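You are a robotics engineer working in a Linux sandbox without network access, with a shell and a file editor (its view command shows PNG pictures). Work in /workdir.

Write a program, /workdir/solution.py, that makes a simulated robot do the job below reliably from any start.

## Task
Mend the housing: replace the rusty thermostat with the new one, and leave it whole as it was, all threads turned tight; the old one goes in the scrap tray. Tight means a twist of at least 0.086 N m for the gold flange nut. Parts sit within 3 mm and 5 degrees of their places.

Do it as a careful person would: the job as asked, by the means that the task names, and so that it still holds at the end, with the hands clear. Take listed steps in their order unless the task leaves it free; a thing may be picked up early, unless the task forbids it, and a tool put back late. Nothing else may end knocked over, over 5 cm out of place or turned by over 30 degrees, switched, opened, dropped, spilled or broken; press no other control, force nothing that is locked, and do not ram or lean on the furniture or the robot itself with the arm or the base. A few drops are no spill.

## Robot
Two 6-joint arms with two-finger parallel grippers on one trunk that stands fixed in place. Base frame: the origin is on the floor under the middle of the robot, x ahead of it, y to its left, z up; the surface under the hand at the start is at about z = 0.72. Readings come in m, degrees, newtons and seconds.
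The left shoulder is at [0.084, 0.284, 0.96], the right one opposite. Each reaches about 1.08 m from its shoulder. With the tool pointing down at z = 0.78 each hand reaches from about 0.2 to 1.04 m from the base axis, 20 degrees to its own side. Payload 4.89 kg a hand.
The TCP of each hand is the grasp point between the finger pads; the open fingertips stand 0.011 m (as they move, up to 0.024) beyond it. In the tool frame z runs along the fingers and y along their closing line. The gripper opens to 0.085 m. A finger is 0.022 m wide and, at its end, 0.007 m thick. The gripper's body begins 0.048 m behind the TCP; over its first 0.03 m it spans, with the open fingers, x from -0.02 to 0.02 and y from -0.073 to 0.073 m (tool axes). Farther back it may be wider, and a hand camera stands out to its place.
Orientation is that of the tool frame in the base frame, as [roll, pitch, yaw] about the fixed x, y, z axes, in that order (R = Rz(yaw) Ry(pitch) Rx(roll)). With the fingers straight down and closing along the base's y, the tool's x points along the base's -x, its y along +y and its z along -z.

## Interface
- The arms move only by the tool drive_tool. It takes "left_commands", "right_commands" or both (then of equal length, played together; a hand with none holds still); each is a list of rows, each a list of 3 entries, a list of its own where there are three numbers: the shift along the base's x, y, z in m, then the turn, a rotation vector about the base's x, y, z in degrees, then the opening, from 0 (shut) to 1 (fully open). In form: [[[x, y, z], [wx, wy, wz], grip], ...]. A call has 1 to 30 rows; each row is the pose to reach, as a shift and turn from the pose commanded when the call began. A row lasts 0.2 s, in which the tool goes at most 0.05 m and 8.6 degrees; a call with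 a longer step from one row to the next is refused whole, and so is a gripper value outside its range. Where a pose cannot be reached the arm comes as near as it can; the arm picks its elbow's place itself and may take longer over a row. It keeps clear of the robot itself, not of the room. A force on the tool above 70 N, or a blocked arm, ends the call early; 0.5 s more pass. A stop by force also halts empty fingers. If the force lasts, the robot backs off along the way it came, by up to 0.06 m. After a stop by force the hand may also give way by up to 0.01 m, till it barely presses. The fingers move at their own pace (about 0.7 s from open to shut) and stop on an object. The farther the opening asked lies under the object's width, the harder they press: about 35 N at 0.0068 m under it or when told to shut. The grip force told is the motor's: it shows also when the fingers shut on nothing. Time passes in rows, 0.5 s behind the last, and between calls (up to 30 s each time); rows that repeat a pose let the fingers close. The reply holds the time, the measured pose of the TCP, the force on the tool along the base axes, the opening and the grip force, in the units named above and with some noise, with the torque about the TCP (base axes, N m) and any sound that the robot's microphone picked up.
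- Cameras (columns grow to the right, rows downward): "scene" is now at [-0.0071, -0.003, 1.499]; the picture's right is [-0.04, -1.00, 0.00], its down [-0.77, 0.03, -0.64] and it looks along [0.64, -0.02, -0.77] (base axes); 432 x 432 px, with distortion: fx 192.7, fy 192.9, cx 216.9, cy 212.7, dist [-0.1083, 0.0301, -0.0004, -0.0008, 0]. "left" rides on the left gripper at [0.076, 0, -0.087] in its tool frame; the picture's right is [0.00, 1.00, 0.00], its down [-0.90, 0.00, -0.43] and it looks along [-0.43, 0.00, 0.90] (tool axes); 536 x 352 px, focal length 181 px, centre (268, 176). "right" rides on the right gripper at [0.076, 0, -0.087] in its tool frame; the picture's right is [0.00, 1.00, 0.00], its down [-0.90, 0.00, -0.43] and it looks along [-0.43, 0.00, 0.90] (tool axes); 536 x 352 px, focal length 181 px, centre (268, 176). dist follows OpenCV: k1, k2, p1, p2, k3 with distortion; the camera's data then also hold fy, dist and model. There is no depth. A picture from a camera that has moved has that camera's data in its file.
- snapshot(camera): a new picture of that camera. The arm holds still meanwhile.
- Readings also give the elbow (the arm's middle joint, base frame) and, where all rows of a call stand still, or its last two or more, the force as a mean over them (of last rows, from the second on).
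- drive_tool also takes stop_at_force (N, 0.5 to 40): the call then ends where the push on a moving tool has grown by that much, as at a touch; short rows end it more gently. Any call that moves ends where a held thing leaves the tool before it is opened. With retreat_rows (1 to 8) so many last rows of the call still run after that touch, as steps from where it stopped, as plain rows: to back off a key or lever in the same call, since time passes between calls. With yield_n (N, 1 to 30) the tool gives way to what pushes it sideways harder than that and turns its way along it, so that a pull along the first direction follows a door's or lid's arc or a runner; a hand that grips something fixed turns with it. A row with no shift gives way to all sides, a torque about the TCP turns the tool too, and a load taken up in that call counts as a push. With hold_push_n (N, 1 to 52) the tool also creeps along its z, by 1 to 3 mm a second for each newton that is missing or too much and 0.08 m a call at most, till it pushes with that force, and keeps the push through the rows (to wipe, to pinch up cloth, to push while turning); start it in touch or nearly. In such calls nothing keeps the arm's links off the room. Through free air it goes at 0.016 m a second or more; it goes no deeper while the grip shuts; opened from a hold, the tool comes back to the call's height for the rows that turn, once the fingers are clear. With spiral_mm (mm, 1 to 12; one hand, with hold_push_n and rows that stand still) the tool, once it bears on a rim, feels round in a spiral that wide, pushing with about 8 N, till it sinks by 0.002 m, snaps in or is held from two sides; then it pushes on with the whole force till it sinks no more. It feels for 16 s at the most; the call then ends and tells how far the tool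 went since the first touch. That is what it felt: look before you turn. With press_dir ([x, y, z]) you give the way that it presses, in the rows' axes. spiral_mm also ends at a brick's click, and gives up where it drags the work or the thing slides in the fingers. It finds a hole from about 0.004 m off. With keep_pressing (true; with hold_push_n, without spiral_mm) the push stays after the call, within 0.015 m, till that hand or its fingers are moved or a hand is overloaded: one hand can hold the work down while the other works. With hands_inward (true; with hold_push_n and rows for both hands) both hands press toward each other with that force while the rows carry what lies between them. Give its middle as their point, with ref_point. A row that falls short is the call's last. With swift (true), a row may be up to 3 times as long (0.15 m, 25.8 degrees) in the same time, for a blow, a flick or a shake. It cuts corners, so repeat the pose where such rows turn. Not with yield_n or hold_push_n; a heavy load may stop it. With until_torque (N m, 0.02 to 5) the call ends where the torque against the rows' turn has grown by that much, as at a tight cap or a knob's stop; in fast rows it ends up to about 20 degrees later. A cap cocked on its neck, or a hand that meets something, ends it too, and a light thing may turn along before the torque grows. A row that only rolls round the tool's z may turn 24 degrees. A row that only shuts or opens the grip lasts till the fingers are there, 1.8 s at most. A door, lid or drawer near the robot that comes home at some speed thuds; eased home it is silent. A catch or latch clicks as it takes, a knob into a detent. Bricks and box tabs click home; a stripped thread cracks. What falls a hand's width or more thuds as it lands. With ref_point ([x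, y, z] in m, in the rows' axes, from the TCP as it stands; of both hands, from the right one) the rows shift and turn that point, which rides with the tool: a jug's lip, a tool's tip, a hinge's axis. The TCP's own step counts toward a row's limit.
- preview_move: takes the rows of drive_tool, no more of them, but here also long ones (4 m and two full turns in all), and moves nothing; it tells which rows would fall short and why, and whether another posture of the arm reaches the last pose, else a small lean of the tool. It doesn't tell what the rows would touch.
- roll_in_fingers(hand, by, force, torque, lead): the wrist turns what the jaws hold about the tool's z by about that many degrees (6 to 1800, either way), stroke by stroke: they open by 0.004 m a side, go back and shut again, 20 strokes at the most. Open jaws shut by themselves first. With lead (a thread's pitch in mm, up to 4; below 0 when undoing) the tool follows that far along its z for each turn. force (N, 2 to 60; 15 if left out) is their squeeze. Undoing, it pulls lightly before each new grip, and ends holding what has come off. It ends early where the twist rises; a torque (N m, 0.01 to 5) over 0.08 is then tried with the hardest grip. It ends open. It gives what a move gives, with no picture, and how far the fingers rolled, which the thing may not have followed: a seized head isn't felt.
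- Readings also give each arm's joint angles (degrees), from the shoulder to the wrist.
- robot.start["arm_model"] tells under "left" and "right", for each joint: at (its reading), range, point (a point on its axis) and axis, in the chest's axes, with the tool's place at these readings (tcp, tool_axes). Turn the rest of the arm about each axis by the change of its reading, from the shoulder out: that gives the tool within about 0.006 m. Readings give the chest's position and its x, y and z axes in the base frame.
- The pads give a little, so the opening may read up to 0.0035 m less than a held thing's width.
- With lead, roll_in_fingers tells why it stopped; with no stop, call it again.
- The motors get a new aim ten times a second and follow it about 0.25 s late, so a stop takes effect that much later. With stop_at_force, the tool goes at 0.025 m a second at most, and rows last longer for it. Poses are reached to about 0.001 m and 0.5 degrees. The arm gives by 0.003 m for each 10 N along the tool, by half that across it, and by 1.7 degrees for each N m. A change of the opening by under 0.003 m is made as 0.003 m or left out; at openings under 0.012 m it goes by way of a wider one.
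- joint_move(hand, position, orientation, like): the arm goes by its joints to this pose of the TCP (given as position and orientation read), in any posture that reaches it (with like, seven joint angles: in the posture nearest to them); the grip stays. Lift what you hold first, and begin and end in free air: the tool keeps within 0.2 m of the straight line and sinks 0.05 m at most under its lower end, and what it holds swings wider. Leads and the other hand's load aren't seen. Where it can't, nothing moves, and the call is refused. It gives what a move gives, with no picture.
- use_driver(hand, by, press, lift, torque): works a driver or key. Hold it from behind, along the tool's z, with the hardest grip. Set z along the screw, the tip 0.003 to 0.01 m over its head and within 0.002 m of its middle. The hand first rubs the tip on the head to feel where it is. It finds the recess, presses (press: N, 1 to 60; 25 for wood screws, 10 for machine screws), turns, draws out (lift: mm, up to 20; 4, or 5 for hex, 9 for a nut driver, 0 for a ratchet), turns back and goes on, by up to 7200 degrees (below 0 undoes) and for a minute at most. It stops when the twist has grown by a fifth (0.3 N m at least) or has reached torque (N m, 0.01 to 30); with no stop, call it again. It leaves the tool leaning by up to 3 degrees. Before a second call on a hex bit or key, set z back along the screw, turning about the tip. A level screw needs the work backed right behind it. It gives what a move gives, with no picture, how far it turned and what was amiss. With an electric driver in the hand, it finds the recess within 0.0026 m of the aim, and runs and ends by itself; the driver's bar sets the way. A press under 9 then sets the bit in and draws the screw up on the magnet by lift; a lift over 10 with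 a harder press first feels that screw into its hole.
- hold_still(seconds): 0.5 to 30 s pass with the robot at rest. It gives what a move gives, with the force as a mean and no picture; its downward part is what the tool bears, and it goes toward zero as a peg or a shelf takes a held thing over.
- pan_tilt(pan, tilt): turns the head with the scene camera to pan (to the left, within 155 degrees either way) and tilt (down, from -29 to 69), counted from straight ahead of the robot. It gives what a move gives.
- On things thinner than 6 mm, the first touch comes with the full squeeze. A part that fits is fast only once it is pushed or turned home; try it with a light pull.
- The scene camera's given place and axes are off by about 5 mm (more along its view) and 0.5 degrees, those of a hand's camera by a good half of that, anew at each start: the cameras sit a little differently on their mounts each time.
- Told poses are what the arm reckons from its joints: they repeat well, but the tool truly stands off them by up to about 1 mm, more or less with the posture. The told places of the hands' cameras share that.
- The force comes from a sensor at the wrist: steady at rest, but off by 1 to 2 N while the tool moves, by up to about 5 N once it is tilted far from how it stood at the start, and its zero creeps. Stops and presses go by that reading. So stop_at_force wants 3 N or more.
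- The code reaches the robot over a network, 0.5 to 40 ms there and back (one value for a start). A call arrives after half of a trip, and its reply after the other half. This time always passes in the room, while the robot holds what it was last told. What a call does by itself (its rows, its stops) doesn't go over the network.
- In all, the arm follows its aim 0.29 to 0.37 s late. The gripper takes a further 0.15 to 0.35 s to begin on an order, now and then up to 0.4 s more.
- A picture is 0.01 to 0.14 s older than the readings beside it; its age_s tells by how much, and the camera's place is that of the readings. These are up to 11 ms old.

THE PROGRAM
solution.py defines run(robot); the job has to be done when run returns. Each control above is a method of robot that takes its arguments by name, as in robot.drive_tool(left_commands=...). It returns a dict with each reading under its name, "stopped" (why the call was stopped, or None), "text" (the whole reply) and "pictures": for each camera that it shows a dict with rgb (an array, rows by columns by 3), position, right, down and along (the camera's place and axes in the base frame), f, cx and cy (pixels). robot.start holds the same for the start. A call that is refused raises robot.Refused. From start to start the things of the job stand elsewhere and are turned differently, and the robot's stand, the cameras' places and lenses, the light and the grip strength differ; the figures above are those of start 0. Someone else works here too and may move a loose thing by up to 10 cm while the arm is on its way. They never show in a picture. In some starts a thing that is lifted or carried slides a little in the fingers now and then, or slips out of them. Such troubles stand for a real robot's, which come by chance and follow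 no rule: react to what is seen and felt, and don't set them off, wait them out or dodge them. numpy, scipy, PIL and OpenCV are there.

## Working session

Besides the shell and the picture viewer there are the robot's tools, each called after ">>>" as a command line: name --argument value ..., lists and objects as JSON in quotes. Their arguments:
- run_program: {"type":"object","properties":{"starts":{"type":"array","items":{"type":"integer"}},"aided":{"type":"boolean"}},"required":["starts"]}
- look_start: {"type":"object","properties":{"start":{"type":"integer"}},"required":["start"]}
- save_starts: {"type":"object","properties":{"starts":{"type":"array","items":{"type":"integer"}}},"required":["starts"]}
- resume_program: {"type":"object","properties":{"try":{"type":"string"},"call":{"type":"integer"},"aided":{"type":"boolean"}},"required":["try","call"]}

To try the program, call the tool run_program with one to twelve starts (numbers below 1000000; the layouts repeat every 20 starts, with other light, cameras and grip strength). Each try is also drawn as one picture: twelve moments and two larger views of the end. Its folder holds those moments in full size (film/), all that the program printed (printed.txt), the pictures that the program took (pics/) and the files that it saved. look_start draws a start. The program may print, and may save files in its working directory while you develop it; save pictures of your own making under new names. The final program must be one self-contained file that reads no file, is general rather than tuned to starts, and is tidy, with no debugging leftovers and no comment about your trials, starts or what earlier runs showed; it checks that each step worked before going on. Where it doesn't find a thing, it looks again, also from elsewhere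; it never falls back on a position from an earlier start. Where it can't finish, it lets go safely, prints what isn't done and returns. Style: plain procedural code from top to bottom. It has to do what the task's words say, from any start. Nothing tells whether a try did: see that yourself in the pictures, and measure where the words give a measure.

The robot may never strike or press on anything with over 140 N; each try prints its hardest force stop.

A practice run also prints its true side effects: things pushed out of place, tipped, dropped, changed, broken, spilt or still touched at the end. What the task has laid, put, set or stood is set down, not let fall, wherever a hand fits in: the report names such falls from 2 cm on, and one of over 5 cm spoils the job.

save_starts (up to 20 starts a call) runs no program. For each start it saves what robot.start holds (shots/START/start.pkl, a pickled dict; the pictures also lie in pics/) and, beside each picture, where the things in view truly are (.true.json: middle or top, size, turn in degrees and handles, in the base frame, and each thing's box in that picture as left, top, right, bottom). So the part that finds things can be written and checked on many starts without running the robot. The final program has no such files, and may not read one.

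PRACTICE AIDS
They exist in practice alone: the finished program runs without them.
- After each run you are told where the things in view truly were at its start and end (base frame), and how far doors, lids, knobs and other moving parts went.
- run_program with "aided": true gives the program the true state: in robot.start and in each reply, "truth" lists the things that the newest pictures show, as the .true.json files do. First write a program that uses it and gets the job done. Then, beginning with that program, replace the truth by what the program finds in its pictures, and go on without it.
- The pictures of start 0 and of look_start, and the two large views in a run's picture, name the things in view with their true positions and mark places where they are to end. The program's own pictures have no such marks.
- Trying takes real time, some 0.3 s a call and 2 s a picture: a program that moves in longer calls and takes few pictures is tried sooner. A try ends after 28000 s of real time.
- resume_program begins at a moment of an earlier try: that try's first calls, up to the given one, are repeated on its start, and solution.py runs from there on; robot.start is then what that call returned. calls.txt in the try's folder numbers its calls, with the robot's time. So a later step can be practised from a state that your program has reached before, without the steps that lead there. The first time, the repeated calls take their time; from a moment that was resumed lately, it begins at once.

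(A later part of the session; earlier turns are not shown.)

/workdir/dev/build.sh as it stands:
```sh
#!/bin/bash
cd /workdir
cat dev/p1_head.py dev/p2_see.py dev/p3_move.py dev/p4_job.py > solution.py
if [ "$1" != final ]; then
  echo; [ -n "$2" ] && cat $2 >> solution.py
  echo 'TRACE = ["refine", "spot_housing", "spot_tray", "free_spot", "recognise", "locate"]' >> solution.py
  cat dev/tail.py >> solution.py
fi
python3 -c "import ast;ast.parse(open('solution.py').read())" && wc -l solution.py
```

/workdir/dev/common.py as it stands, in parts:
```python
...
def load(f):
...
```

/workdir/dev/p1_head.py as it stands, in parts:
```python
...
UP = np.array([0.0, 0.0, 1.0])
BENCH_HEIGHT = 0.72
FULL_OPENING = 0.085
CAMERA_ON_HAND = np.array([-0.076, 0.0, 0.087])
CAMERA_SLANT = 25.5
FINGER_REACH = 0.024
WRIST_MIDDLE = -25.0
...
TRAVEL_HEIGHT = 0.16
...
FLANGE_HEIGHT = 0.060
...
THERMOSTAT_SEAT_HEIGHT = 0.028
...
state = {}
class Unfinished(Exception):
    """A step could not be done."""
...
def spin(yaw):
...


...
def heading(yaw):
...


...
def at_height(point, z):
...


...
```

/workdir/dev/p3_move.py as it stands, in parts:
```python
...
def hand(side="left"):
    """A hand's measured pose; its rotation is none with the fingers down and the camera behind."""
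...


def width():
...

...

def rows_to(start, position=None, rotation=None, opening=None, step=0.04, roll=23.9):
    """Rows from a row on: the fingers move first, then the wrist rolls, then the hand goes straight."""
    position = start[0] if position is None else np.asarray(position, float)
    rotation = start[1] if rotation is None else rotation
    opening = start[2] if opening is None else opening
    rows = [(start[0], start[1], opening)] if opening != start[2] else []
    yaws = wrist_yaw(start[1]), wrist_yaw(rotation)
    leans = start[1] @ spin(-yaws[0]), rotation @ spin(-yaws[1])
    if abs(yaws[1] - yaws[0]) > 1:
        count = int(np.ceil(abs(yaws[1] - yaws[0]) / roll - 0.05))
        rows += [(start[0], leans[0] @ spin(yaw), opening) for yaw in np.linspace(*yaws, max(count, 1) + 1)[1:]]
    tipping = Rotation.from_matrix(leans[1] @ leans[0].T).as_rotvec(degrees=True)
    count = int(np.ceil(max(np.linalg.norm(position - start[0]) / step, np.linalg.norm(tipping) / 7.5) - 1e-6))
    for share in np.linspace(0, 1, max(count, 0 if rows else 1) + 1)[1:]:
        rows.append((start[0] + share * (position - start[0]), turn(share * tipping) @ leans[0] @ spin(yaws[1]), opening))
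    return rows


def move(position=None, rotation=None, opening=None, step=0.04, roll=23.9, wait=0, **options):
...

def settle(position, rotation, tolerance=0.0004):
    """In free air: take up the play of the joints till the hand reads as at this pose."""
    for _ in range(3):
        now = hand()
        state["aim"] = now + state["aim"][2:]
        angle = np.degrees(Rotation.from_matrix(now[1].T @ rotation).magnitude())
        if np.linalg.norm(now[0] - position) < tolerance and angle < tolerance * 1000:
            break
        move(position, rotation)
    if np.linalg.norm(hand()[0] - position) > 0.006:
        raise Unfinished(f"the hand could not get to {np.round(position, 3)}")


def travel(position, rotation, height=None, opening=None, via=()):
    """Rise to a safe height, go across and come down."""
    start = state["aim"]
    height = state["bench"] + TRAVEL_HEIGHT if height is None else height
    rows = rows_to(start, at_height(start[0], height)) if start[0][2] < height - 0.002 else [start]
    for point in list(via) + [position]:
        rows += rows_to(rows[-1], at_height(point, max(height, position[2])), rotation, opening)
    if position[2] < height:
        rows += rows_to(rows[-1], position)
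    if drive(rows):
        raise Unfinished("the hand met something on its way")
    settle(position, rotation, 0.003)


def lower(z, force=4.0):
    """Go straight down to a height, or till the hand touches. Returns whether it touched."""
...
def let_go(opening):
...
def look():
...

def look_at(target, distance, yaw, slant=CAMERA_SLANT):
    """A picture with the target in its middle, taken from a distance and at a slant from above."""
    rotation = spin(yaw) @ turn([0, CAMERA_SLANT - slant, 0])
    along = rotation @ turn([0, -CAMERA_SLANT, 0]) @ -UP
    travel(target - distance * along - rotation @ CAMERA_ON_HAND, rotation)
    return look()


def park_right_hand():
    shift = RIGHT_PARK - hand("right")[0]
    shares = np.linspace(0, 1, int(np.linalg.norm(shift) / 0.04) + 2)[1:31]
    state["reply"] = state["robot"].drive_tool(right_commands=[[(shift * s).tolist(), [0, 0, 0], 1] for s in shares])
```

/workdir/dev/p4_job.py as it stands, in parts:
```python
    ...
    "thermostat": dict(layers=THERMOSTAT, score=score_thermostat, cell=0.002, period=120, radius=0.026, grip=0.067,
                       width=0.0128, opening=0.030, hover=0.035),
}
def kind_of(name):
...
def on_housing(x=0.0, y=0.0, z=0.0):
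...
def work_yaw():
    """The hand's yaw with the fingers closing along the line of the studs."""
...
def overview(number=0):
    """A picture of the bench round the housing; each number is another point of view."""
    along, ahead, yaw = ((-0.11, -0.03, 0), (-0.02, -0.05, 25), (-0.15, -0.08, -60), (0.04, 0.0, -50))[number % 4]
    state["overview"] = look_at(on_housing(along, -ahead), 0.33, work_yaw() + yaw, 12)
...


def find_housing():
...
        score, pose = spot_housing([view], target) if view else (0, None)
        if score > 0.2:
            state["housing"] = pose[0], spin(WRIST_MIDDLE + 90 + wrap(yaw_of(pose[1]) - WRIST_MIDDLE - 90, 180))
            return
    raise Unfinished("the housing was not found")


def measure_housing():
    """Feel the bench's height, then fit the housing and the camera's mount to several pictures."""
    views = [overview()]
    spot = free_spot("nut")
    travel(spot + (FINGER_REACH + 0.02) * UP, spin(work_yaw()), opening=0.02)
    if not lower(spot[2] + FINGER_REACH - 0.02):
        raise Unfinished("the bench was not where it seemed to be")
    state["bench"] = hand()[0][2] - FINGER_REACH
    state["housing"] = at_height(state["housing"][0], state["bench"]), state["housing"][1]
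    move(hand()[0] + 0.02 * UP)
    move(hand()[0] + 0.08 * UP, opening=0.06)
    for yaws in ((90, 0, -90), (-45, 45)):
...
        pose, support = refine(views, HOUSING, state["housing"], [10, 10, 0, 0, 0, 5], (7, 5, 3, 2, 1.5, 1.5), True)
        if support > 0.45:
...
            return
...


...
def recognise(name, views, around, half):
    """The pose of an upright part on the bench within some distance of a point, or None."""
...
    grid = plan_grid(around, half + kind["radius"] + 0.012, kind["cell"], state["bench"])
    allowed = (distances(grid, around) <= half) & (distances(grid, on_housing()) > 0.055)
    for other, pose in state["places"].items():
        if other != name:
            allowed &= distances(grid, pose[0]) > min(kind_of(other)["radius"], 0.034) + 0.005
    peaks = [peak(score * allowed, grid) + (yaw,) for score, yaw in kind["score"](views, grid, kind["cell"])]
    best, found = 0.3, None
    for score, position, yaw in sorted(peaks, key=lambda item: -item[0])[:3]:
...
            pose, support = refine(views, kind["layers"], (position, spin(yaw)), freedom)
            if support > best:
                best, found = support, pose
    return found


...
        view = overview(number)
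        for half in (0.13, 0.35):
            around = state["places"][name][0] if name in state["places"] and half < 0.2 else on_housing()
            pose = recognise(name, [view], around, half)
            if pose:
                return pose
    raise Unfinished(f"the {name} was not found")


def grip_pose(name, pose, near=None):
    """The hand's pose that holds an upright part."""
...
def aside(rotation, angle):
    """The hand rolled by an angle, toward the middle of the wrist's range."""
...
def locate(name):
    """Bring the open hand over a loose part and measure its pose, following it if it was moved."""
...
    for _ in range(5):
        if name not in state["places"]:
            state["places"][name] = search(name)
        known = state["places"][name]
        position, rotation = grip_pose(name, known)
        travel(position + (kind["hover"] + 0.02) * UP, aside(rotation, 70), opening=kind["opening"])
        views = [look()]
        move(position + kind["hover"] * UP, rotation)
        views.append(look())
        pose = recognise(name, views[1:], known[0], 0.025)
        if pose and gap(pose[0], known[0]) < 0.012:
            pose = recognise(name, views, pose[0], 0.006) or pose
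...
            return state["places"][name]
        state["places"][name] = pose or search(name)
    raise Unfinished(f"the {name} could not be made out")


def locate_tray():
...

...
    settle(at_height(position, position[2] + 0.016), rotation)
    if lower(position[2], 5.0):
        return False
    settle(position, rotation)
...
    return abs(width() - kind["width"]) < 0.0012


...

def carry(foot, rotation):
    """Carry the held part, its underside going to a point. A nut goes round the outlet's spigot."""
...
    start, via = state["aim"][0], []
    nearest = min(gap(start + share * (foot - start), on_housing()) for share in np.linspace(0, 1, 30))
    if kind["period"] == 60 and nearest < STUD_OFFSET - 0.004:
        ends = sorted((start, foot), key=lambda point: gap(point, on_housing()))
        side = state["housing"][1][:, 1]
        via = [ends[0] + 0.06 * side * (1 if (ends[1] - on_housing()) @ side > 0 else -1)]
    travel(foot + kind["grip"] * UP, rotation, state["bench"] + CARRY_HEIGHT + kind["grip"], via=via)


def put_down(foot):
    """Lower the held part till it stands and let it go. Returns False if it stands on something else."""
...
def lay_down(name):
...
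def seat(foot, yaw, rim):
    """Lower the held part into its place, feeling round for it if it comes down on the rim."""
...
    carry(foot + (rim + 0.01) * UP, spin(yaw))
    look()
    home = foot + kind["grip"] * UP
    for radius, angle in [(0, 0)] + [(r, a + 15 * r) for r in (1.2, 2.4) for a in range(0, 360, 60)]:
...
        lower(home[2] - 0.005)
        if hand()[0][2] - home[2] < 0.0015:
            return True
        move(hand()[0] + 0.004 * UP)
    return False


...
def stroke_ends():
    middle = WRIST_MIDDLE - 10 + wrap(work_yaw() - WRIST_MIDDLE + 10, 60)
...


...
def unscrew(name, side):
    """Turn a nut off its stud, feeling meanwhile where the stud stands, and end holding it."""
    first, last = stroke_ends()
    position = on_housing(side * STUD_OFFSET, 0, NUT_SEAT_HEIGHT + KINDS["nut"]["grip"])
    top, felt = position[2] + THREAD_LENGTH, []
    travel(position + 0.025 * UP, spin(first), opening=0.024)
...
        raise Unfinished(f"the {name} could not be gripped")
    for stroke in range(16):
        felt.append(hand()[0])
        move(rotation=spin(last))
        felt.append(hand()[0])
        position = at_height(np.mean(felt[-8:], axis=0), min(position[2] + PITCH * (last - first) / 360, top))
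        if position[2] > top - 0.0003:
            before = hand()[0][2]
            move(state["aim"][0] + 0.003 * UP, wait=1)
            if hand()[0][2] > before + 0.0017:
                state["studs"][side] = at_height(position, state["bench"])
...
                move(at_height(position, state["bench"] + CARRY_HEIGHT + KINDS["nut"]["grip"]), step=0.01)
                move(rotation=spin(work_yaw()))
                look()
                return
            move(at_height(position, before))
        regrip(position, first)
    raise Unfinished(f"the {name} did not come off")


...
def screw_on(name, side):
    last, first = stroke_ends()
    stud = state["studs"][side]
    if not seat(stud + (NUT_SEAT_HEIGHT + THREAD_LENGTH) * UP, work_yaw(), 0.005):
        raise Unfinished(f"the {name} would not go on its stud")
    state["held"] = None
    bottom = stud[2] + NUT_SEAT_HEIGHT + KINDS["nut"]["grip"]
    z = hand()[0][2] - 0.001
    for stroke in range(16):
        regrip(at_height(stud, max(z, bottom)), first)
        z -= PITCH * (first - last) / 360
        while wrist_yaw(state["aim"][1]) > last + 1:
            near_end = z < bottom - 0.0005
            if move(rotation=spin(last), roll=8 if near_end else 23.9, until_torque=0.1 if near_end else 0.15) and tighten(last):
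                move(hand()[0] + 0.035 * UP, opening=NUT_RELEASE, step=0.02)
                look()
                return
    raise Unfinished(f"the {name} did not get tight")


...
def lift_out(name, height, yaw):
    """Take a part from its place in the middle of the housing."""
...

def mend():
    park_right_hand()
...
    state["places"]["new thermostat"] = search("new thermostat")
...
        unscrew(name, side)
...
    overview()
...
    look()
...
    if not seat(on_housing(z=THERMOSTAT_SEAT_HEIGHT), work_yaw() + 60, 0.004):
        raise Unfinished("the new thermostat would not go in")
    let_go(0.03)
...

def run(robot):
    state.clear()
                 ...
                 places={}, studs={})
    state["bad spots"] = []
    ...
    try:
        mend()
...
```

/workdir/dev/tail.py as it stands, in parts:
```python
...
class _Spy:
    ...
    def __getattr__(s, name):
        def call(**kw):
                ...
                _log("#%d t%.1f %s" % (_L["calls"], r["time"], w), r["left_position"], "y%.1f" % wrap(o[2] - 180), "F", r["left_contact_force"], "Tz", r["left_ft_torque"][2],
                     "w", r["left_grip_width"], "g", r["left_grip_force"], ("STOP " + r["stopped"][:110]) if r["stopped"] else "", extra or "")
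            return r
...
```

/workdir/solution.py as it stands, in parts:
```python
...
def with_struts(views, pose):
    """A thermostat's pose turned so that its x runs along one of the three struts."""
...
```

```bash
cd /workdir; cut -c1-220 runs/008_start0/log.txt | sed -n '/^#185/,$p' | grep -v "settle" | head -48; grep -m3 -A3 "commanded pose" runs/008_start0/calls.txt | head; head -30 runs/008_start0/calls.txt | cut -c1-200
```

```text
#185 PIC v032 seat>look held=outlet coolant outlet [0.74, 0.077, 0.846] y-136 t0 z0.816
#189 t316.4 seat>lower [0.7386, 0.0773, 0.8355] y-44.8 F [0.0, -0.5, 1.1] Tz 0.02 w 0.0328 g 35.1 STOP stopped in row 9 (left hand): the force on the tool changed by as much as was asked; the commanded pose now li 
#190 t317.6 let_go [0.7386, 0.0773, 0.8354] y-44.8 F [-0.3, -0.2, 0.9] Tz 0.03 w 0.052 g 0.0  
#191 t318.9  [0.7383, 0.0784, 0.8801] y-44.8 F [-0.5, 0.5, 0.1] Tz 0.01 w 0.052 g 0.1  
#192 PIC v033 look held=None coolant outlet [0.738, 0.077, 0.809] y-135 t0 z0.780
#193 t322.4 fetch>locate>travel [0.6469, -0.0134, 0.8075] y24.5 F [-0.2, -0.1, 0.9] Tz 0.01 w 0.026 g 0.0  
#194 PIC v034 fetch>locate>look held=None 
#195 t323.9 fetch>locate [0.6465, -0.0135, 0.7875] y-45.1 F [-0.4, 0.2, 0.8] Tz 0.02 w 0.026 g 0.1  
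#196 PIC v035 fetch>locate>look held=None 
   = refine  ([ 0.6479 -0.0142  0.7203] y-1.2 t0.0, 0.800)
   = refine  ([ 0.6478 -0.0142  0.7203] y18.5 t0.0, 0.778)
   = refine  ([ 0.6479 -0.0142  0.7203] y41.3 t0.0, 0.732)
   = recognise first nut [ 0.6479 -0.0142  0.7203] y-1.2 t0.0
   = refine  ([ 0.6477 -0.0137  0.7203] y1.8 t0.0, 0.645)
   = refine  ([ 0.6476 -0.0137  0.7203] y15.3 t0.0, 0.660)
   = refine  ([ 0.6477 -0.0137  0.7203] y40.7 t0.0, 0.642)
   = recognise first nut [ 0.6476 -0.0137  0.7203] y15.3 t0.0
   = locate first nut [ 0.6476 -0.0137  0.7203] y15.3 t0.0
#198 t327.4 fetch>take>lower [0.6476, -0.0137, 0.7478] y45.4 F [-0.2, 0.6, 0.8] Tz 0.02 w 0.026 g 0.0  
#199 t328.9 fetch>take [0.6476, -0.0137, 0.7481] y45.4 F [-0.1, 0.8, 1.8] Tz 0.02 w 0.0148 g 35.0  
#200 t330.5 fetch [0.647, -0.0138, 0.7868] y45.4 F [-0.5, -0.1, 0.3] Tz 0.01 w 0.026 g 0.0  
#201 t333.0 fetch>locate>travel [0.6472, -0.0137, 0.8073] y-4.8 F [-0.6, 0.3, 1.3] Tz 0.02 w 0.026 g 0.1  
#202 PIC v036 fetch>locate>look held=None gold flange nut [0.647, -0.015, 0.725] y-15 t0 z0.720
#203 t334.5 fetch>locate [0.6487, -0.0141, 0.7875] y-74.8 F [-0.2, 0.5, 1.1] Tz 0.05 w 0.026 g 0.1  
#204 PIC v037 fetch>locate>look held=None 
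   = refine  ([ 0.6478 -0.0149  0.7203] y-0.2 t0.0, 0.673)
   = refine  ([ 0.6478 -0.015   0.7203] y20.2 t0.0, 0.696)
   = refine  ([ 0.6478 -0.0152  0.7203] y38.3 t0.0, 0.691)
   = recognise first nut [ 0.6478 -0.015   0.7203] y20.2 t0.0
   = refine  ([ 0.6479 -0.0146  0.7203] y0.6 t0.0, 0.651)
   = refine  ([ 0.6479 -0.0147  0.7203] y20.0 t0.0, 0.665)
   = refine  ([ 0.6478 -0.0148  0.7203] y36.6 t0.0, 0.657)
   = recognise first nut [ 0.6479 -0.0147  0.7203] y20.0 t0.0
   = locate first nut [ 0.6479 -0.0147  0.7203] y20.0 t0.0
#208 t340.1 fetch>take>lower [0.6478, -0.0144, 0.7479] y49.6 F [-0.3, 0.2, 0.7] Tz 0.04 w 0.026 g 0.1  
#212 t344.2 fetch>take [0.6487, -0.0154, 0.7472] y50.1 F [-0.7, 0.2, 1.0] Tz 0.03 w 0.0148 g 35.4  
#213 t345.9 fetch [0.6478, -0.0153, 0.7865] y50.1 F [-0.3, 0.1, 0.7] Tz 0.0 w 0.0256 g 0.1  
#214 t348.1 fetch>locate>travel [0.6482, -0.0154, 0.8069] y0.0 F [-0.3, 0.1, 0.8] Tz 0.01 w 0.0256 g 0.1  
#215 PIC v038 fetch>locate>look held=None gold flange nut [0.648, -0.016, 0.725] y-16 t0 z0.720
#216 t349.6 fetch>locate [0.6478, -0.0144, 0.7881] y-70.1 F [-0.2, -0.1, 1.0] Tz 0.03 w 0.0256 g 0.1  
#217 PIC v039 fetch>locate>look held=None 
   = refine  ([ 0.6492 -0.0163  0.7203] y-1.0 t0.0, 0.857)
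   = refine  ([ 0.6492 -0.0159  0.7203] y21.0 t0.0, 0.714)
   = refine  ([ 0.6493 -0.0161  0.7203] y39.6 t0.0, 0.745)
   = recognise first nut [ 0.6492 -0.0163  0.7203] y-1.0 t0.0
   = refine  ([ 0.6492 -0.0156  0.7203] y-0.5 t0.0, 0.660)
   = refine  ([ 0.6492 -0.0155  0.7203] y22.7 t0.0, 0.692)
   = refine  ([ 0.6492 -0.0156  0.7203] y36.2 t0.0, 0.673)
1 2.3 s drive_tool
2 5.6 s drive_tool
3 5.6 s snapshot
4 7.5 s drive_tool
5 7.5 s snapshot
6 10.4 s drive_tool
7 12.4 s drive_tool
8 13.3 s drive_tool
9 15.1 s drive_tool
10 17.8 s drive_tool
11 17.8 s snapshot
12 19.9 s drive_tool
13 19.9 s snapshot
14 22.0 s drive_tool
15 22.0 s snapshot
16 24.9 s drive_tool
17 24.9 s snapshot
18 28.5 s drive_tool
19 29.4 s drive_tool
20 30.2 s drive_tool
21 31.1 s drive_tool
22 32.6 s drive_tool
23 33.4 s drive_tool
24 34.3 s drive_tool
25 35.1 s drive_tool
26 36.4 s drive_tool
27 39.1 s drive_tool
28 43.6 s drive_tool
29 46.2 s drive_tool
30 50.9 s drive_tool
```

```bash
cd /workdir; cut -c1-220 runs/008_start0/log.txt | sed -n '/^#26 /,/^#51/p'; python3 - <<'E'
import pickle
p,r=pickle.load(open('runs/008_start0/v009.pkl','rb'))
E
grep -h "STOP" runs/005_start0/printed.txt | head -2; grep -n "recognise\|spot\|END" runs/008_start2/log.txt runs/008_start1/log.txt
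```

```text
#26 t36.4 unscrew>take [0.7035, 0.0422, 0.8209] y-164.9 F [1.0, -3.3, 0.1] Tz 0.01 w 0.0128 g 34.2  
#27 t39.1 unscrew [0.7037, 0.0426, 0.8218] y75.1 F [-0.5, -0.9, 2.5] Tz -0.01 w 0.0128 g 34.4  
#28 t43.6 unscrew>regrip [0.7035, 0.0423, 0.8222] y-165.1 F [0.5, -2.5, -0.3] Tz 0.01 w 0.0128 g 35.0  
#29 t46.2 unscrew [0.7037, 0.0426, 0.8229] y75.1 F [-0.7, -3.3, 2.4] Tz -0.01 w 0.0128 g 35.0  
#30 t50.9 unscrew>regrip [0.7037, 0.0423, 0.8232] y-165.0 F [0.7, -2.1, 0.1] Tz 0.0 w 0.0128 g 34.4  
#31 t53.6 unscrew [0.7038, 0.0425, 0.824] y74.8 F [0.6, -3.3, 2.3] Tz 0.01 w 0.0128 g 34.8  
#32 t58.5 unscrew>regrip [0.7042, 0.0425, 0.8239] y-165.1 F [0.8, -2.3, 0.4] Tz 0.0 w 0.0128 g 34.6  
#33 t61.1 unscrew [0.7034, 0.0419, 0.8248] y75.0 F [0.4, -2.4, 3.1] Tz 0.0 w 0.0128 g 34.7  
#34 t65.6 unscrew>regrip [0.7037, 0.0422, 0.8249] y-164.9 F [2.3, -3.8, 1.1] Tz 0.02 w 0.0128 g 34.6  
#35 t68.3 unscrew [0.7035, 0.042, 0.8257] y75.3 F [-0.4, -3.3, 3.0] Tz 0.01 w 0.0128 g 34.9  
#36 t72.7 unscrew>regrip [0.7038, 0.0422, 0.8257] y-165.0 F [0.6, -2.5, 0.3] Tz 0.02 w 0.0128 g 35.0  
#37 t75.4 unscrew [0.7035, 0.0422, 0.8264] y75.1 F [0.0, -2.4, 2.1] Tz 0.01 w 0.0128 g 34.8  
#38 t80.1 unscrew>regrip [0.7036, 0.0423, 0.8261] y-164.9 F [0.5, -1.8, 0.2] Tz 0.0 w 0.0128 g 35.1  
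#39 t82.7 unscrew [0.7035, 0.0423, 0.8269] y75.3 F [-0.1, -2.6, 2.7] Tz 0.01 w 0.0128 g 35.0  
#40 t87.2 unscrew>regrip [0.7037, 0.0421, 0.8271] y-164.8 F [-0.3, 0.0, -0.3] Tz 0.02 w 0.0128 g 35.3  
#41 t89.9 unscrew [0.7036, 0.0421, 0.828] y75.1 F [-0.8, 0.3, 2.3] Tz 0.0 w 0.0128 g 34.9  
#42 t94.3 unscrew>regrip [0.7034, 0.0421, 0.8279] y-164.9 F [-0.8, 0.5, 0.2] Tz -0.01 w 0.0128 g 34.5  
#43 t97.0 unscrew [0.7036, 0.0425, 0.8287] y75.2 F [0.2, 0.2, 2.7] Tz -0.02 w 0.0128 g 34.7  
#44 t98.0 unscrew [0.7036, 0.0425, 0.8287] y75.1 F [1.0, 0.0, -4.9] Tz 0.02 w 0.0128 g 34.7  
#45 t98.9 unscrew [0.7036, 0.0425, 0.8287] y75.0 F [-0.6, 0.6, 1.7] Tz 0.01 w 0.0128 g 35.1  
#46 t103.2 unscrew>regrip [0.7037, 0.0423, 0.8286] y-164.9 F [0.1, 0.0, 0.9] Tz 0.0 w 0.0128 g 34.8  
#47 t106.0 unscrew [0.7034, 0.0426, 0.8286] y75.3 F [0.1, -0.5, 3.0] Tz 0.0 w 0.0128 g 34.8  
#48 t107.0 unscrew [0.7032, 0.0425, 0.8307] y75.1 F [-0.3, 0.0, 0.0] Tz -0.01 w 0.0128 g 35.7  
#49 t108.1 unscrew [0.703, 0.0425, 0.8447] y75.1 F [-0.6, 0.0, -0.5] Tz 0.0 w 0.0128 g 35.3  
#50 t109.7 unscrew [0.703, 0.0424, 0.8447] y-44.7 F [0.0, 0.1, -0.2] Tz 0.0 w 0.0128 g 35.0  
#51 PIC v007 unscrew>look held=first nut gold flange nut [0.703, 0.042, 0.823] y-15 t0 z0.817
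put t 95.4 p [0.62, 0.0899, 0.7466] e [0.0, 0.0, 0.0] o [179.9, -0.1, 134.9] F [-0.5, -0.2, 0.9] T [0.03, -0.06, 0.01] w 0.0128 g 34.9 STOP stopped in row 4 (left hand): the force on the tool changed  
put t 190.7 p [0.6449, 0.1296, 0.747] e [0.0, 0.0, 0.0] o [-180.0, 0.1, 135.4] F [-0.1, 0.4, 1.4] T [-0.07, 0.01, 0.03] w 0.0128 g 34.5 STOP stopped in row 4 (left hand): the force on the tool changed  
runs/008_start2/log.txt:4:   = spot_housing  (0.644, [0.665 0.15  0.72 ] y44.0 t0.0)
runs/008_start2/log.txt:7:   = free_spot nut [0.573 0.242 0.72 ]
runs/008_start2/log.txt:21:   = recognise new thermostat None
runs/008_start2/log.txt:22:   = recognise new thermostat None
runs/008_start2/log.txt:23:END {'mount': array([-2.7047,  3.8154, -5.1375, -0.0369,  0.0148, -0.2345]), 'bench': np.float64(0.7202999999999999), 'studs': {}}
runs/008_start1/log.txt:4:   = spot_housing  (0.378, [0.776 0.111 0.72 ] y44.0 t0.0)
runs/008_start1/log.txt:7:   = free_spot nut [0.684 0.203 0.72 ]
runs/008_start1/log.txt:21:   = recognise new thermostat None
runs/008_start1/log.txt:23:   = recognise new thermostat [ 0.6645 -0.0121  0.72  ] y0.0 t0.0
runs/008_start1/log.txt:24:END {'mount': array([ 1.0167,  0.5168,  3.798 , -0.0099,  0.1495,  0.0233]), 'bench': np.float64(0.72), 'studs': {}}
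```

```bash
cd /workdir; python3 - <<'E'
s=open('dev/p3_move.py').read()
s=s.replace('roll=23.9','roll=FAST_ROLL')
s=s.replace('''        count = int(np.ceil(abs(yaws[1] - yaws[0]) / roll - 0.05))
        rows += [(start[0], leans[0] @ spin(yaw), opening) for yaw in np.linspace(*yaws, max(count, 1) + 1)[1:]]''','''        count = int(np.ceil(abs(yaws[1] - yaws[0]) / roll))
        rows += [(start[0], leans[0] @ spin(yaw), opening) for yaw in np.linspace(*yaws, count + 1)[1:]]''')
a=s.index('def settle('); b=s.index('def travel(')
s=s[:a]+'''def settle():
    """In free air: go on to the pose that was asked for, if the hand is farther off than its play."""
    position, rotation, opening = state["aim"]
    for _ in range(3):
        now = hand()
        if np.linalg.norm(now[0] - position) < 0.0011 and Rotation.from_matrix(now[1].T @ rotation).magnitude() < 0.011:
            return
        state["aim"] = (now[0] + 0.25 * np.clip(position - now[0], -0.001, 0.001), now[1], opening)
        move(position, rotation)
    if np.linalg.norm(hand()[0] - position) > 0.006:
        raise Unfinished(f"the hand could not get to {np.round(position, 3)}")


'''+s[b:]
s=s.replace("    settle(position, rotation, 0.003)\n","    settle()\n")
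a=s.index('def look_at('); b=s.index('def park_right_hand')
s=s[:a]+'''def look_from(position, yaw):
    travel(position, spin(yaw))
    return look()


'''+s[b:]
open('dev/p3_move.py','w').write(s)

s=open('dev/p1_head.py').read()
s=s.replace('''CAMERA_ON_HAND = np.array([-0.076, 0.0, 0.087])
CAMERA_SLANT = 25.5
''','FAST_ROLL = 23.99\n')
open('dev/p1_head.py','w').write(s)

s=open('dev/p4_job.py').read()
a=s.index('    along, ahead, yaw = (('); b=s.index('    return state["overview"]')
s=s[:a]+'''    along, back, yaw = ((-0.10, 0.045, 0), (-0.03, 0.0, -50), (-0.17, 0.06, 40), (0.0, 0.10, 10))[number % 4]
    state["overview"] = look_from(on_housing(along, back, 0.29), work_yaw() + yaw)
'''+s[b:]
s=s.replace('''    for target, yaw in (((0.62, 0.0), -45), ((0.65, 0.15), 0), ((0.55, -0.15), -90), ((0.6, 0.3), 30)):
        view = look_at(at_height(target, BENCH_HEIGHT), 0.40, yaw, 15)
''','''    for target, yaw in (((0.62, 0.06), -45), ((0.7, 0.15), 0), ((0.55, -0.15), -90), ((0.6, 0.3), 30)):
        view = look_from(at_height(target, BENCH_HEIGHT + 0.33), yaw)
''')
s=s.replace('views += [look_at(on_housing(z=0.07), 0.19, work_yaw() + yaw) for yaw in yaws]','views += [look_from(on_housing(z=TRAVEL_HEIGHT), work_yaw() + yaw) for yaw in yaws]')
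s=s.replace('''            state["housing"] = pose
            return
    raise Unfinished("the housing could not be measured")''','''            state["housing"] = pose
            return views
    raise Unfinished("the housing could not be measured")''')
s=s.replace('''def search(name):
    """Look for a part all round the housing, from one point of view after another."""
    for number in range(4):
        view = overview(number)
''','''def search(name, views=()):
    """Look for a part all round the housing, from one point of view after another."""
    for number in range(-len(views), 4):
        view = views[number] if number < 0 else overview(number)
''')
s=s.replace('''    measure_housing()
    state["places"]["new thermostat"] = search("new thermostat")''','''    state["places"]["new thermostat"] = search("new thermostat", measure_housing())''')
s=s.replace('''        if score > 0.15:
            freedom = [4, 4, 0, 0, 0, 0 if kind["period"] == 120 else 10]''','''        if score > 0.15:
            freedom = [4, 4, 0, 0, 0, 10 if kind["period"] == 180 else 0]''')
s=s.replace('''            state["places"][name] = with_struts(views, pose) if kind["period"] == 120 else pose
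''','''            if kind["period"] == 60:
                pose = pose[0], known[1]
            state["places"][name] = with_struts(views, pose) if kind["period"] == 120 else pose
''')
a=s.index('def take('); b=s.index('def carry(')
s=s[:a]+'''def shut_on(name):
    """Shut the fingers. Returns whether they stop at the part's width."""
    move(opening=0.0)
    return kind_of(name)["width"] - 0.0012 < width() < kind_of(name)["width"] + 0.0026


def take(name, position, rotation):
    """From above a part: come down on it and shut the fingers. Returns whether they hold it."""
    move(at_height(position, position[2] + 0.016), rotation, step=0.02)
    settle()
    return not lower(position[2], 5.0) and shut_on(name)


def fetch(name):
    """Pick a loose part up from the bench. Gripping it from two sides in turn centres it."""
    kind = kind_of(name)
    for _ in range(4):
        position, rotation = grip_pose(name, locate(name))
        held = take(name, position, aside(rotation, 60 if kind["period"] == 60 else 90))
        for _ in range(3):
            if held and kind["period"] == 60 and width() > kind["width"] + 0.0006:
                rotation = aside(rotation, 30)
            if held:
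                move(opening=kind["width"] + 0.009, rotation=rotation)
                held = shut_on(name)
            if held and width() < kind["width"] + 0.0006:
                state["held"] = name
                move(position + 0.01 * UP, step=0.01)
                look()
                return
        move(position + kind["hover"] * UP, opening=kind["opening"], step=0.02)
    raise Unfinished(f"the {name} could not be picked up")


'''+s[b:]
s=s.replace('''width=0.0128, opening=0.030''','''width=0.0140, opening=0.030''')
s=s.replace('''        settle(home + (rim + 0.002) * UP + radius / 1000 * heading(angle), spin(yaw))
''','''        move(home + (rim + 0.003) * UP + radius / 1000 * heading(angle), spin(yaw))
        settle()
''')
s=s.replace("return middle - 120, middle + 120","return middle - 119.9, middle + 119.9").replace("else 23.9,","else FAST_ROLL,")
s=s.replace('''if not take(name, position, spin(first)) and not 0.0115 < width() < 0.0155:''','''if not take(name, position, spin(first)):''')
s=s.replace('''    look_at(on_housing(z=0.07), 0.17, work_yaw() - 70)
''','')
a=s.index('def mend(')
s=s[:a]+'''def handle(name, first_take, put):
    """Take a part and put it where it goes, picking it up again if it slips."""
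    for attempt in range(5):
        try:
            fetch(name) if attempt else first_take()
            return put()
        except Slipped:
            state["held"] = None
            where = hand()[0]
            state["places"][name] = at_height(where, state["bench"]), spin(work_yaw() + 90)
            look()
            look_from(at_height(where, state["bench"] + 0.17), work_yaw())
            look_from(at_height(where, state["bench"] + 0.17), work_yaw() + 80)
    raise Unfinished(f"the {name} kept slipping")


def scrap(tray):
    carry(tray[0] + 0.045 * UP, spin(work_yaw()))
    look()
    if not put_down(tray[0] + 0.004 * UP):
        raise Unfinished("the old thermostat could not be put in the tray")


def fit(height, yaw, rim):
    kind = kind_of(state["held"])
    if not seat(on_housing(z=height), yaw, rim):
        raise Unfinished(f"the {state['held']} would not go in")
    let_go(kind["opening"])
    move(hand()[0] + kind["hover"] * UP, step=0.02)
    look()


def mend():
    park_right_hand()
    find_housing()
    state["places"]["new thermostat"] = search("new thermostat", measure_housing())
    for name, side in (("first nut", -1), ("second nut", 1)):
        handle(name, lambda: unscrew(name, side), lambda: lay_down(name))
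    line = state["studs"][1] - state["studs"][-1]
    state["housing"] = state["studs"][-1] + line / 2, spin(np.degrees(np.arctan2(line[1], line[0])))
    overview()
    handle("outlet", lambda: lift_out("outlet", FLANGE_HEIGHT, work_yaw()), lambda: lay_down("outlet"))
    tray = locate_tray()
    look_from(on_housing(z=0.135), work_yaw() - 70)
    handle("old thermostat", lambda: lift_out("old thermostat", THERMOSTAT_SEAT_HEIGHT, work_yaw()), lambda: scrap(tray))
    handle("new thermostat", lambda: fetch("new thermostat"), lambda: fit(THERMOSTAT_SEAT_HEIGHT, work_yaw() + 60, 0.004))
    del state["places"]["new thermostat"]
    handle("outlet", lambda: fetch("outlet"), lambda: fit(FLANGE_HEIGHT, work_yaw(), 0.027))
    del state["places"]["outlet"]
    for name, side in (("first nut", -1), ("second nut", 1)):
        handle(name, lambda: fetch(name), lambda: screw_on(name, side))
        del state["places"][name]


'''+s[s.index('def run(robot)'):]
open('dev/p4_job.py','w').write(s)
s=open('dev/tail.py').read()
s=s.replace('r["stopped"][:110]','r["stopped"].replace("the force on the tool changed by as much as was asked", "force")')
open('dev/tail.py','w').write(s)
E
sed -i 's/TRACE = \["refine", /TRACE = [/' dev/build.sh; dev/build.sh dev; grep -n "look_at\|settle(.\+)" solution.py
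```

```text
999 solution.py
```

>>> run_program --starts '[1,2,3,4]' --aided true

```text
start 1: the program ran to its end; ended at 521 s after 250 calls; force stops 0; side effects: none; picture: runs/009_start1/film.png
truly, at the start (base frame, m): new thermostat middle [0.663, -0.011, 0.745], turned 124.0 degrees; coolant outlet middle [0.774, 0.112, 0.809], turned -135.0 degrees; gold flange nut middle [0.81, 0.148, 0.799], turned -135.0 degrees; scrap tray top [0.544, -0.075, 0.724], turned 150.0 degrees; scrap tray middle [0.544, -0.075, 0.735], turned 150.0 degrees; piston middle [0.798, 0.305, 0.733], turned 135.0 degrees; leaflet middle [0.862, -0.156, 0.853], turned -134.0 degrees; inner pad middle [0.85, 0.358, 0.728], turned -45.0 degrees; dust boot middle [0.876, 0.221, 0.728], turned 135.0 degrees
truly, at the end (base frame, m): coolant outlet middle [0.774, 0.112, 0.809], turned -135.0 degrees; gold flange nut middle [0.81, 0.148, 0.799], turned -27.0 degrees; gold flange nut middle [0.739, 0.077, 0.799], turned -33.0 degrees; rusty thermostat middle [0.543, -0.076, 0.749], turned -135.0 degrees; scrap tray top [0.544, -0.075, 0.724], turned 150.0 degrees; scrap tray middle [0.544, -0.075, 0.735], turned 150.0 degrees; leaflet middle [0.862, -0.156, 0.853], turned -134.0 degrees; dust boot middle [0.876, 0.221, 0.728], turned 135.0 degrees; piston middle [0.798, 0.305, 0.733], turned 135.0 degrees; outer pad middle [0.938, 0.269, 0.728], turned -43.0 degrees; grease tub middle [0.99, 0.173, 0.732], turned -135.0 degrees; inner pad middle [0.85, 0.358, 0.728], turned -45.0 degrees
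truly, parts that move: green box inner wall turns from 90 (shut) to 0 (open) degrees: -0 at the start, -0 to -0 on the way, -0 at the end; green box wall top turns from 90 (shut) to 0 (open) degrees: -0 at the start, -0 to -0 on the way, -0 at the end; green box left front ear turns from 90 (shut) to 0 (open) degrees: -0 at the start, -0 to -0 on the way, -0 at the end; green box front wall turns from 90 (shut) to 0 (open) degrees: -0 at the start, -0 to -0 on the way, -0 at the end; green box right front ear turns from 90 (shut) to 0 (open) degrees: -0 at the start, -0 to -0 on the way, -0 at the end
t 521.1 calls 250 pics 43

start 2: the program ran to its end; ended at 527 s after 274 calls; force stops 0; side effects: none; picture: runs/009_start2/film.png
truly, at the start (base frame, m): new thermostat middle [0.786, 0.145, 0.745], turned 85.0 degrees; coolant outlet middle [0.668, 0.148, 0.809], turned -135.0 degrees; gold flange nut middle [0.633, 0.112, 0.799], turned -135.0 degrees; scrap tray top [0.512, 0.044, 0.724], turned -139.0 degrees; leaflet middle [0.748, -0.113, 0.853], turned -134.0 degrees; scrap tray middle [0.512, 0.044, 0.735], turned -139.0 degrees; piston middle [0.692, 0.341, 0.733], turned 135.0 degrees; inner pad middle [0.744, 0.393, 0.728], turned -45.0 degrees
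truly, at the end (base frame, m): coolant outlet middle [0.668, 0.147, 0.809], turned -135.0 degrees; gold flange nut middle [0.704, 0.183, 0.799], turned -37.0 degrees; gold flange nut middle [0.633, 0.112, 0.799], turned -93.0 degrees; rusty thermostat middle [0.513, 0.043, 0.749], turned -135.0 degrees; scrap tray top [0.512, 0.044, 0.724], turned -139.0 degrees; scrap tray middle [0.512, 0.044, 0.735], turned -139.0 degrees; leaflet middle [0.748, -0.113, 0.853], turned -134.0 degrees; dust boot middle [0.77, 0.257, 0.728], turned 135.0 degrees; piston middle [0.692, 0.341, 0.733], turned 135.0 degrees; outer pad middle [0.832, 0.305, 0.728], turned -43.0 degrees; grease tub middle [0.884, 0.208, 0.732], turned -135.0 degrees; inner pad middle [0.744, 0.393, 0.728], turned -45.0 degrees
truly, parts that move: green box inner wall turns from 90 (shut) to 0 (open) degrees: -0 at the start, -0 to -0 on the way, -0 at the end; green box wall top turns from 90 (shut) to 0 (open) degrees: -0 at the start, -0 to -0 on the way, -0 at the end; green box left front ear turns from 90 (shut) to 0 (open) degrees: -0 at the start, -0 to -0 on the way, -0 at the end; green box front wall turns from 90 (shut) to 0 (open) degrees: -0 at the start, -0 to -0 on the way, -0 at the end; green box right front ear turns from 90 (shut) to 0 (open) degrees: -0 at the start, -0 to -0 on the way, -0 at the end; green box left side turns from 90 (shut) to 0 (open) degrees: 0 at the start, 0 to 0 on the way, 0 at the end
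t 527.1 calls 274 pics 48

start 3: the program ran to its end; ended at 510 s after 247 calls; force stops 0; side effects: none; picture: runs/009_start3/film.png
truly, at the start (base frame, m): new thermostat middle [0.557, 0.064, 0.745], turned 32.0 degrees; coolant outlet middle [0.668, 0.006, 0.809], turned -135.0 degrees; gold flange nut middle [0.704, 0.042, 0.799], turned -135.0 degrees; gold flange nut middle [0.633, -0.029, 0.799], turned -135.0 degrees; scrap tray top [0.453, -0.087, 0.724], turned -136.0 degrees; leaflet middle [0.735, -0.246, 0.853], turned -154.0 degrees; piston middle [0.692, 0.199, 0.733], turned 135.0 degrees; inner pad middle [0.744, 0.252, 0.728], turned -45.0 degrees; dust boot middle [0.77, 0.115, 0.728], turned 135.0 degrees; scrap tray middle [0.453, -0.087, 0.735], turned -136.0 degrees; outer pad middle [0.832, 0.163, 0.728], turned -42.0 degrees; green box left front ear middle [0.82, 0.364, 0.721], turned to -0.0 degrees (shut 90.0, open 0.0); green box inner wall middle [0.872, 0.238, 0.721], turned to -0.0 degrees (shut 90.0, open 0.0); green box wall top middle [0.891, 0.257, 0.721], turned to -0.0 degrees (shut 90.0, open 0.0); green box front wall middle [0.91, 0.277, 0.721], turned to -0.0 degrees (shut 90.0, open 0.0); grease tub middle [0.884, 0.066, 0.732], turned -135.0 degrees
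truly, at the end (base frame, m): coolant outlet middle [0.668, 0.006, 0.809], turned -135.0 degrees; gold flange nut middle [0.704, 0.042, 0.799], turned -28.0 degrees; gold flange nut middle [0.633, -0.029, 0.799], turned -33.0 degrees; rusty thermostat middle [0.453, -0.087, 0.749], turned -135.0 degrees; scrap tray top [0.453, -0.087, 0.724], turned -136.0 degrees; scrap tray middle [0.453, -0.087, 0.735], turned -136.0 degrees; leaflet middle [0.735, -0.246, 0.853], turned -154.0 degrees; dust boot middle [0.77, 0.115, 0.728], turned 135.0 degrees; piston middle [0.692, 0.199, 0.733], turned 135.0 degrees; outer pad middle [0.832, 0.163, 0.728], turned -42.0 degrees; grease tub middle [0.884, 0.066, 0.732], turned -135.0 degrees; inner pad middle [0.744, 0.252, 0.728], turned -45.0 degrees
truly, parts that move: green box left front ear turns from 90 (shut) to 0 (open) degrees: -0 at the start, -0 to -0 on the way, -0 at the end; green box inner wall turns from 90 (shut) to 0 (open) degrees: -0 at the start, -0 to -0 on the way, -0 at the end; green box wall top turns from 90 (shut) to 0 (open) degrees: -0 at the start, -0 to -0 on the way, -0 at the end; green box front wall turns from 90 (shut) to 0 (open) degrees: -0 at the start, -0 to -0 on the way, -0 at the end; green box left side turns from 90 (shut) to 0 (open) degrees: 0 at the start, 0 to 0 on the way, 0 at the end; green box right front ear turns from 90 (shut) to 0 (open) degrees: -0 at the start, -0 to -0 on the way, -0 at the end
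t 509.7 calls 247 pics 43

start 4: the program ran to its end; ended at 517 s after 261 calls; force stops 0; side effects: none; picture: runs/009_start4/film.png
truly, at the start (base frame, m): new thermostat middle [0.504, 0.01, 0.745], turned 145.0 degrees; coolant outlet middle [0.739, 0.077, 0.809], turned -135.0 degrees; gold flange nut middle [0.774, 0.112, 0.799], turned -135.0 degrees; gold flange nut middle [0.704, 0.042, 0.799], turned -135.0 degrees; scrap tray top [0.576, -0.107, 0.724], turned -132.0 degrees; scrap tray middle [0.576, -0.107, 0.735], turned -132.0 degrees; leaflet middle [0.907, -0.167, 0.853], turned -124.0 degrees; piston middle [0.762, 0.27, 0.733], turned 135.0 degrees; inner pad middle [0.815, 0.322, 0.728], turned -45.0 degrees; dust boot middle [0.841, 0.186, 0.728], turned 135.0 degrees; outer pad middle [0.903, 0.234, 0.728], turned -43.0 degrees
truly, at the end (base frame, m): coolant outlet middle [0.739, 0.077, 0.809], turned -136.0 degrees; gold flange nut middle [0.774, 0.112, 0.799], turned -33.0 degrees; gold flange nut middle [0.704, 0.042, 0.799], turned -37.0 degrees; rusty thermostat middle [0.577, -0.109, 0.749], turned -135.0 degrees; scrap tray top [0.576, -0.107, 0.724], turned -132.0 degrees; scrap tray middle [0.576, -0.107, 0.735], turned -132.0 degrees; dust boot middle [0.841, 0.186, 0.728], turned 135.0 degrees; piston middle [0.762, 0.27, 0.733], turned 135.0 degrees; leaflet middle [0.907, -0.167, 0.853], turned -124.0 degrees; outer pad middle [0.903, 0.234, 0.728], turned -43.0 degrees; grease tub middle [0.955, 0.137, 0.732], turned -135.0 degrees; inner pad middle [0.815, 0.322, 0.728], turned -45.0 degrees
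truly, parts that move: green box inner wall turns from 90 (shut) to 0 (open) degrees: -0 at the start, -0 to -0 on the way, -0 at the end; green box wall top turns from 90 (shut) to 0 (open) degrees: -0 at the start, -0 to -0 on the way, -0 at the end; green box left front ear turns from 90 (shut) to 0 (open) degrees: -0 at the start, -0 to -0 on the way, -0 at the end; green box front wall turns from 90 (shut) to 0 (open) degrees: -0 at the start, -0 to -0 on the way, -0 at the end; green box right front ear turns from 90 (shut) to 0 (open) degrees: -0 at the start, -0 to -0 on the way, -0 at the end
t 517.4 calls 261 pics 46
```

```bash
cd /workdir; grep -m2 STOP runs/009_start1/log.txt | cut -c1-420; grep -h "STOP" runs/009_start*/log.txt | sed 's/.*STOP//' | sed 's/row [0-9]*/row N/' | sort | uniq -c | sort -rn | cut -c1-330| head; for s in 1 2 3 4; do echo == $s; grep "PIC\|= \(loc\|rec\)" runs/009_start$s/log.txt | grep "\] y" | cut -c1-200 | sed 's/gold flange //; s/coolant //; s/thermostat/th/g; s/handle>//' | awk 'NR>1' | grep -v "= recog" | cut -c1-150 > /tmp/o$s; done; cat /tmp/o2; echo; cat /tmp/o4
```

```text
#7 t12.8 measure_housing>lower [0.6843, 0.2064, 0.7438] y-45.9 F [-0.4, -0.2, 1.2] Tz 0.03 w 0.0204 g 0.1 STOP stopped in row 7 (left hand): force; the commanded pose now lies on the row's line, as far along as the tool got 
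#49 t109.5 handle>lay_down>put_down>lower [0.684, 0.2039, 0.746] y-45.2 F [0.7, 0.2, 0.9] Tz 0.02 w 0.0129 g 20.7 STOP stopped in row 7 (left hand): force; the commanded pose now lies on the row's line, as far along as the tool got 
     39  stopped in row N (left hand): force; the commanded pose now lies on the row's line, as far along as the tool got 
     13  stopped in row N (left hand): the torque grew by the amount asked; the commanded pose is now the measured one 
== 1
== 2
== 3
== 4
#47 PIC v006 unscrew>look held=first nut nut [0.635, 0.112, 0.824] y-15 t0 z0.818
#49 PIC v007 lay_down>look held=first nut nut [0.577, 0.24, 0.746] y-15 t0 z0.740
#53 PIC v008 lay_down>put_down>look held=None nut [0.577, 0.24, 0.725] y-15 t0 z0.720
#82 PIC v009 unscrew>look held=second nut nut [0.705, 0.182, 0.824] y-15 t0 z0.819
#84 PIC v010 lay_down>look held=second nut nut [0.541, 0.171, 0.746] y-16 t0 z0.740
#88 PIC v011 lay_down>put_down>look held=None nut [0.542, 0.171, 0.725] y-16 t0 z0.720
#99 PIC v014 lift_out>look held=outlet outlet [0.668, 0.148, 0.847] y-135 t0 z0.818
#101 PIC v015 lay_down>look held=outlet outlet [0.4, -0.068, 0.769] y-135 t0 z0.740
#105 PIC v016 lay_down>put_down>look held=None outlet [0.4, -0.068, 0.749] y-135 t0 z0.720
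#117 PIC v020 lift_out>look held=old th rusty th [0.668, 0.148, 0.843] y-135 t0 z0.818
#119 PIC v021 scrap>look held=old th rusty th [0.513, 0.043, 0.79] y-135 t0 z0.764
#123 PIC v022 scrap>put_down>look held=None rusty th [0.513, 0.043, 0.749] y-135 t0 z0.724
   = locate new th [0.7861 0.1442 0.7203] y84.0 t0.0
#135 PIC v025 fetch>look held=new th new th [0.786, 0.145, 0.755] y85 t0 z0.730
#137 PIC v026 fit>seat>look held=new th new th [0.669, 0.148, 0.788] y105 t0 z0.762
#151 PIC v027 fit>look held=None new th [0.668, 0.148, 0.773] y106 t0 z0.748
   = locate outlet [ 0.3997 -0.0684  0.7203] y44.9 t0.0
#162 PIC v030 fetch>look held=outlet outlet [0.4, -0.068, 0.759] y-135 t0 z0.730
#165 PIC v031 fit>seat>look held=outlet outlet [0.668, 0.147, 0.846] y-135 t0 z0.817
#170 PIC v032 fit>look held=None outlet [0.668, 0.147, 0.809] y-135 t0 z0.780
#174 PIC v034 fetch>locate>look held=None nut [0.583, 0.257, 0.726] y-17 t1 z0.720
#176 PIC v035 fetch>locate>look held=None nut [0.605, 0.325, 0.725] y-20 t0 z0.720
   = locate first nut [0.6057 0.3248 0.7203] y0.0 t0.0
#191 PIC v040 fetch>look held=first nut nut [0.606, 0.325, 0.736] y-30 t1 z0.730
#193 PIC v041 screw_on>seat>look held=first nut nut [0.633, 0.112, 0.822] y-75 t1 z0.816
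#224 PIC v042 screw_on>look held=None nut [0.633, 0.112, 0.799] y-93 t0 z0.794
   = locate second nut [0.5424 0.17   0.7203] y44.4 t0.0
#236 PIC v045 fetch>look held=second nut nut [0.542, 0.17, 0.735] y-16 t0 z0.729
#238 PIC v046 screw_on>seat>look held=second nut nut [0.704, 0.183, 0.822] y-15 t0 z0.816
#272 PIC v047 screw_on>look held=None nut [0.704, 0.183, 0.799] y-37 t0 z0.794

#44 PIC v006 unscrew>look held=first nut nut [0.702, 0.042, 0.824] y-15 t0 z0.818
#46 PIC v007 lay_down>look held=first nut nut [0.645, -0.015, 0.746] y-15 t0 z0.740
#50 PIC v008 lay_down>put_down>look held=None nut [0.645, -0.015, 0.725] y-15 t0 z0.720
#79 PIC v009 unscrew>look held=second nut nut [0.773, 0.114, 0.823] y-15 t0 z0.818
#81 PIC v010 lay_down>look held=second nut nut [0.646, 0.17, 0.745] y-16 t0 z0.740
#85 PIC v011 lay_down>put_down>look held=None nut [0.645, 0.17, 0.725] y-15 t0 z0.720
#95 PIC v014 lift_out>look held=outlet outlet [0.739, 0.077, 0.847] y-135 t0 z0.818; rusty th [0.739, 0.077, 0.773] y-135 t0 z0.748
#97 PIC v015 lay_down>look held=outlet outlet [0.558, 0.114, 0.769] y-135 t0 z0.740
#101 PIC v016 lay_down>put_down>look held=None outlet [0.559, 0.113, 0.749] y-135 t0 z0.720
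#113 PIC v020 lift_out>look held=old th rusty th [0.739, 0.077, 0.843] y-135 t0 z0.818
#115 PIC v021 scrap>look held=old th rusty th [0.577, -0.11, 0.79] y-135 t0 z0.764
#119 PIC v022 scrap>put_down>look held=None rusty th [0.577, -0.109, 0.749] y-135 t0 z0.724
#123 PIC v024 fetch>locate>look held=None new th [0.463, -0.013, 0.745] y142 t0 z0.720
#125 PIC v025 fetch>locate>search>overview>look_from>look held=None new th [0.435, -0.029, 0.745] y143 t0 z0.720
   = locate new th [ 0.4351 -0.0278  0.7199] y24.0 t0.0
#136 PIC v028 fetch>look held=new th new th [0.435, -0.029, 0.756] y143 t0 z0.730
#138 PIC v029 fit>seat>look held=new th new th [0.738, 0.078, 0.787] y-136 t0 z0.761
#144 PIC v030 fit>look held=None new th [0.739, 0.078, 0.773] y-136 t0 z0.748
   = locate outlet [0.5582 0.1137 0.7199] y45.3 t0.0
#155 PIC v033 fetch>look held=outlet outlet [0.558, 0.112, 0.759] y-135 t0 z0.730
#158 PIC v034 fit>seat>look held=outlet outlet [0.739, 0.078, 0.846] y-136 t0 z0.817
#163 PIC v035 fit>look held=None outlet [0.739, 0.077, 0.809] y-136 t0 z0.780
   = locate first nut [ 0.6451 -0.0148  0.7199] y45.2 t0.0
#174 PIC v038 fetch>look held=first nut nut [0.645, -0.015, 0.736] y-15 t0 z0.731
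#176 PIC v039 screw_on>seat>look held=first nut nut [0.703, 0.042, 0.822] y-15 t0 z0.816
#211 PIC v040 screw_on>look held=None nut [0.704, 0.042, 0.799] y-37 t0 z0.794
   = locate second nut [0.6449 0.1701 0.7199] y44.6 t0.0
#222 PIC v043 fetch>look held=second nut nut [0.645, 0.169, 0.736] y-16 t0 z0.730
#224 PIC v044 screw_on>seat>look held=second nut nut [0.774, 0.112, 0.822] y-15 t0 z0.817
#259 PIC v045 screw_on>look held=None nut [0.774, 0.112, 0.799] y-33 t0 z0.794
```

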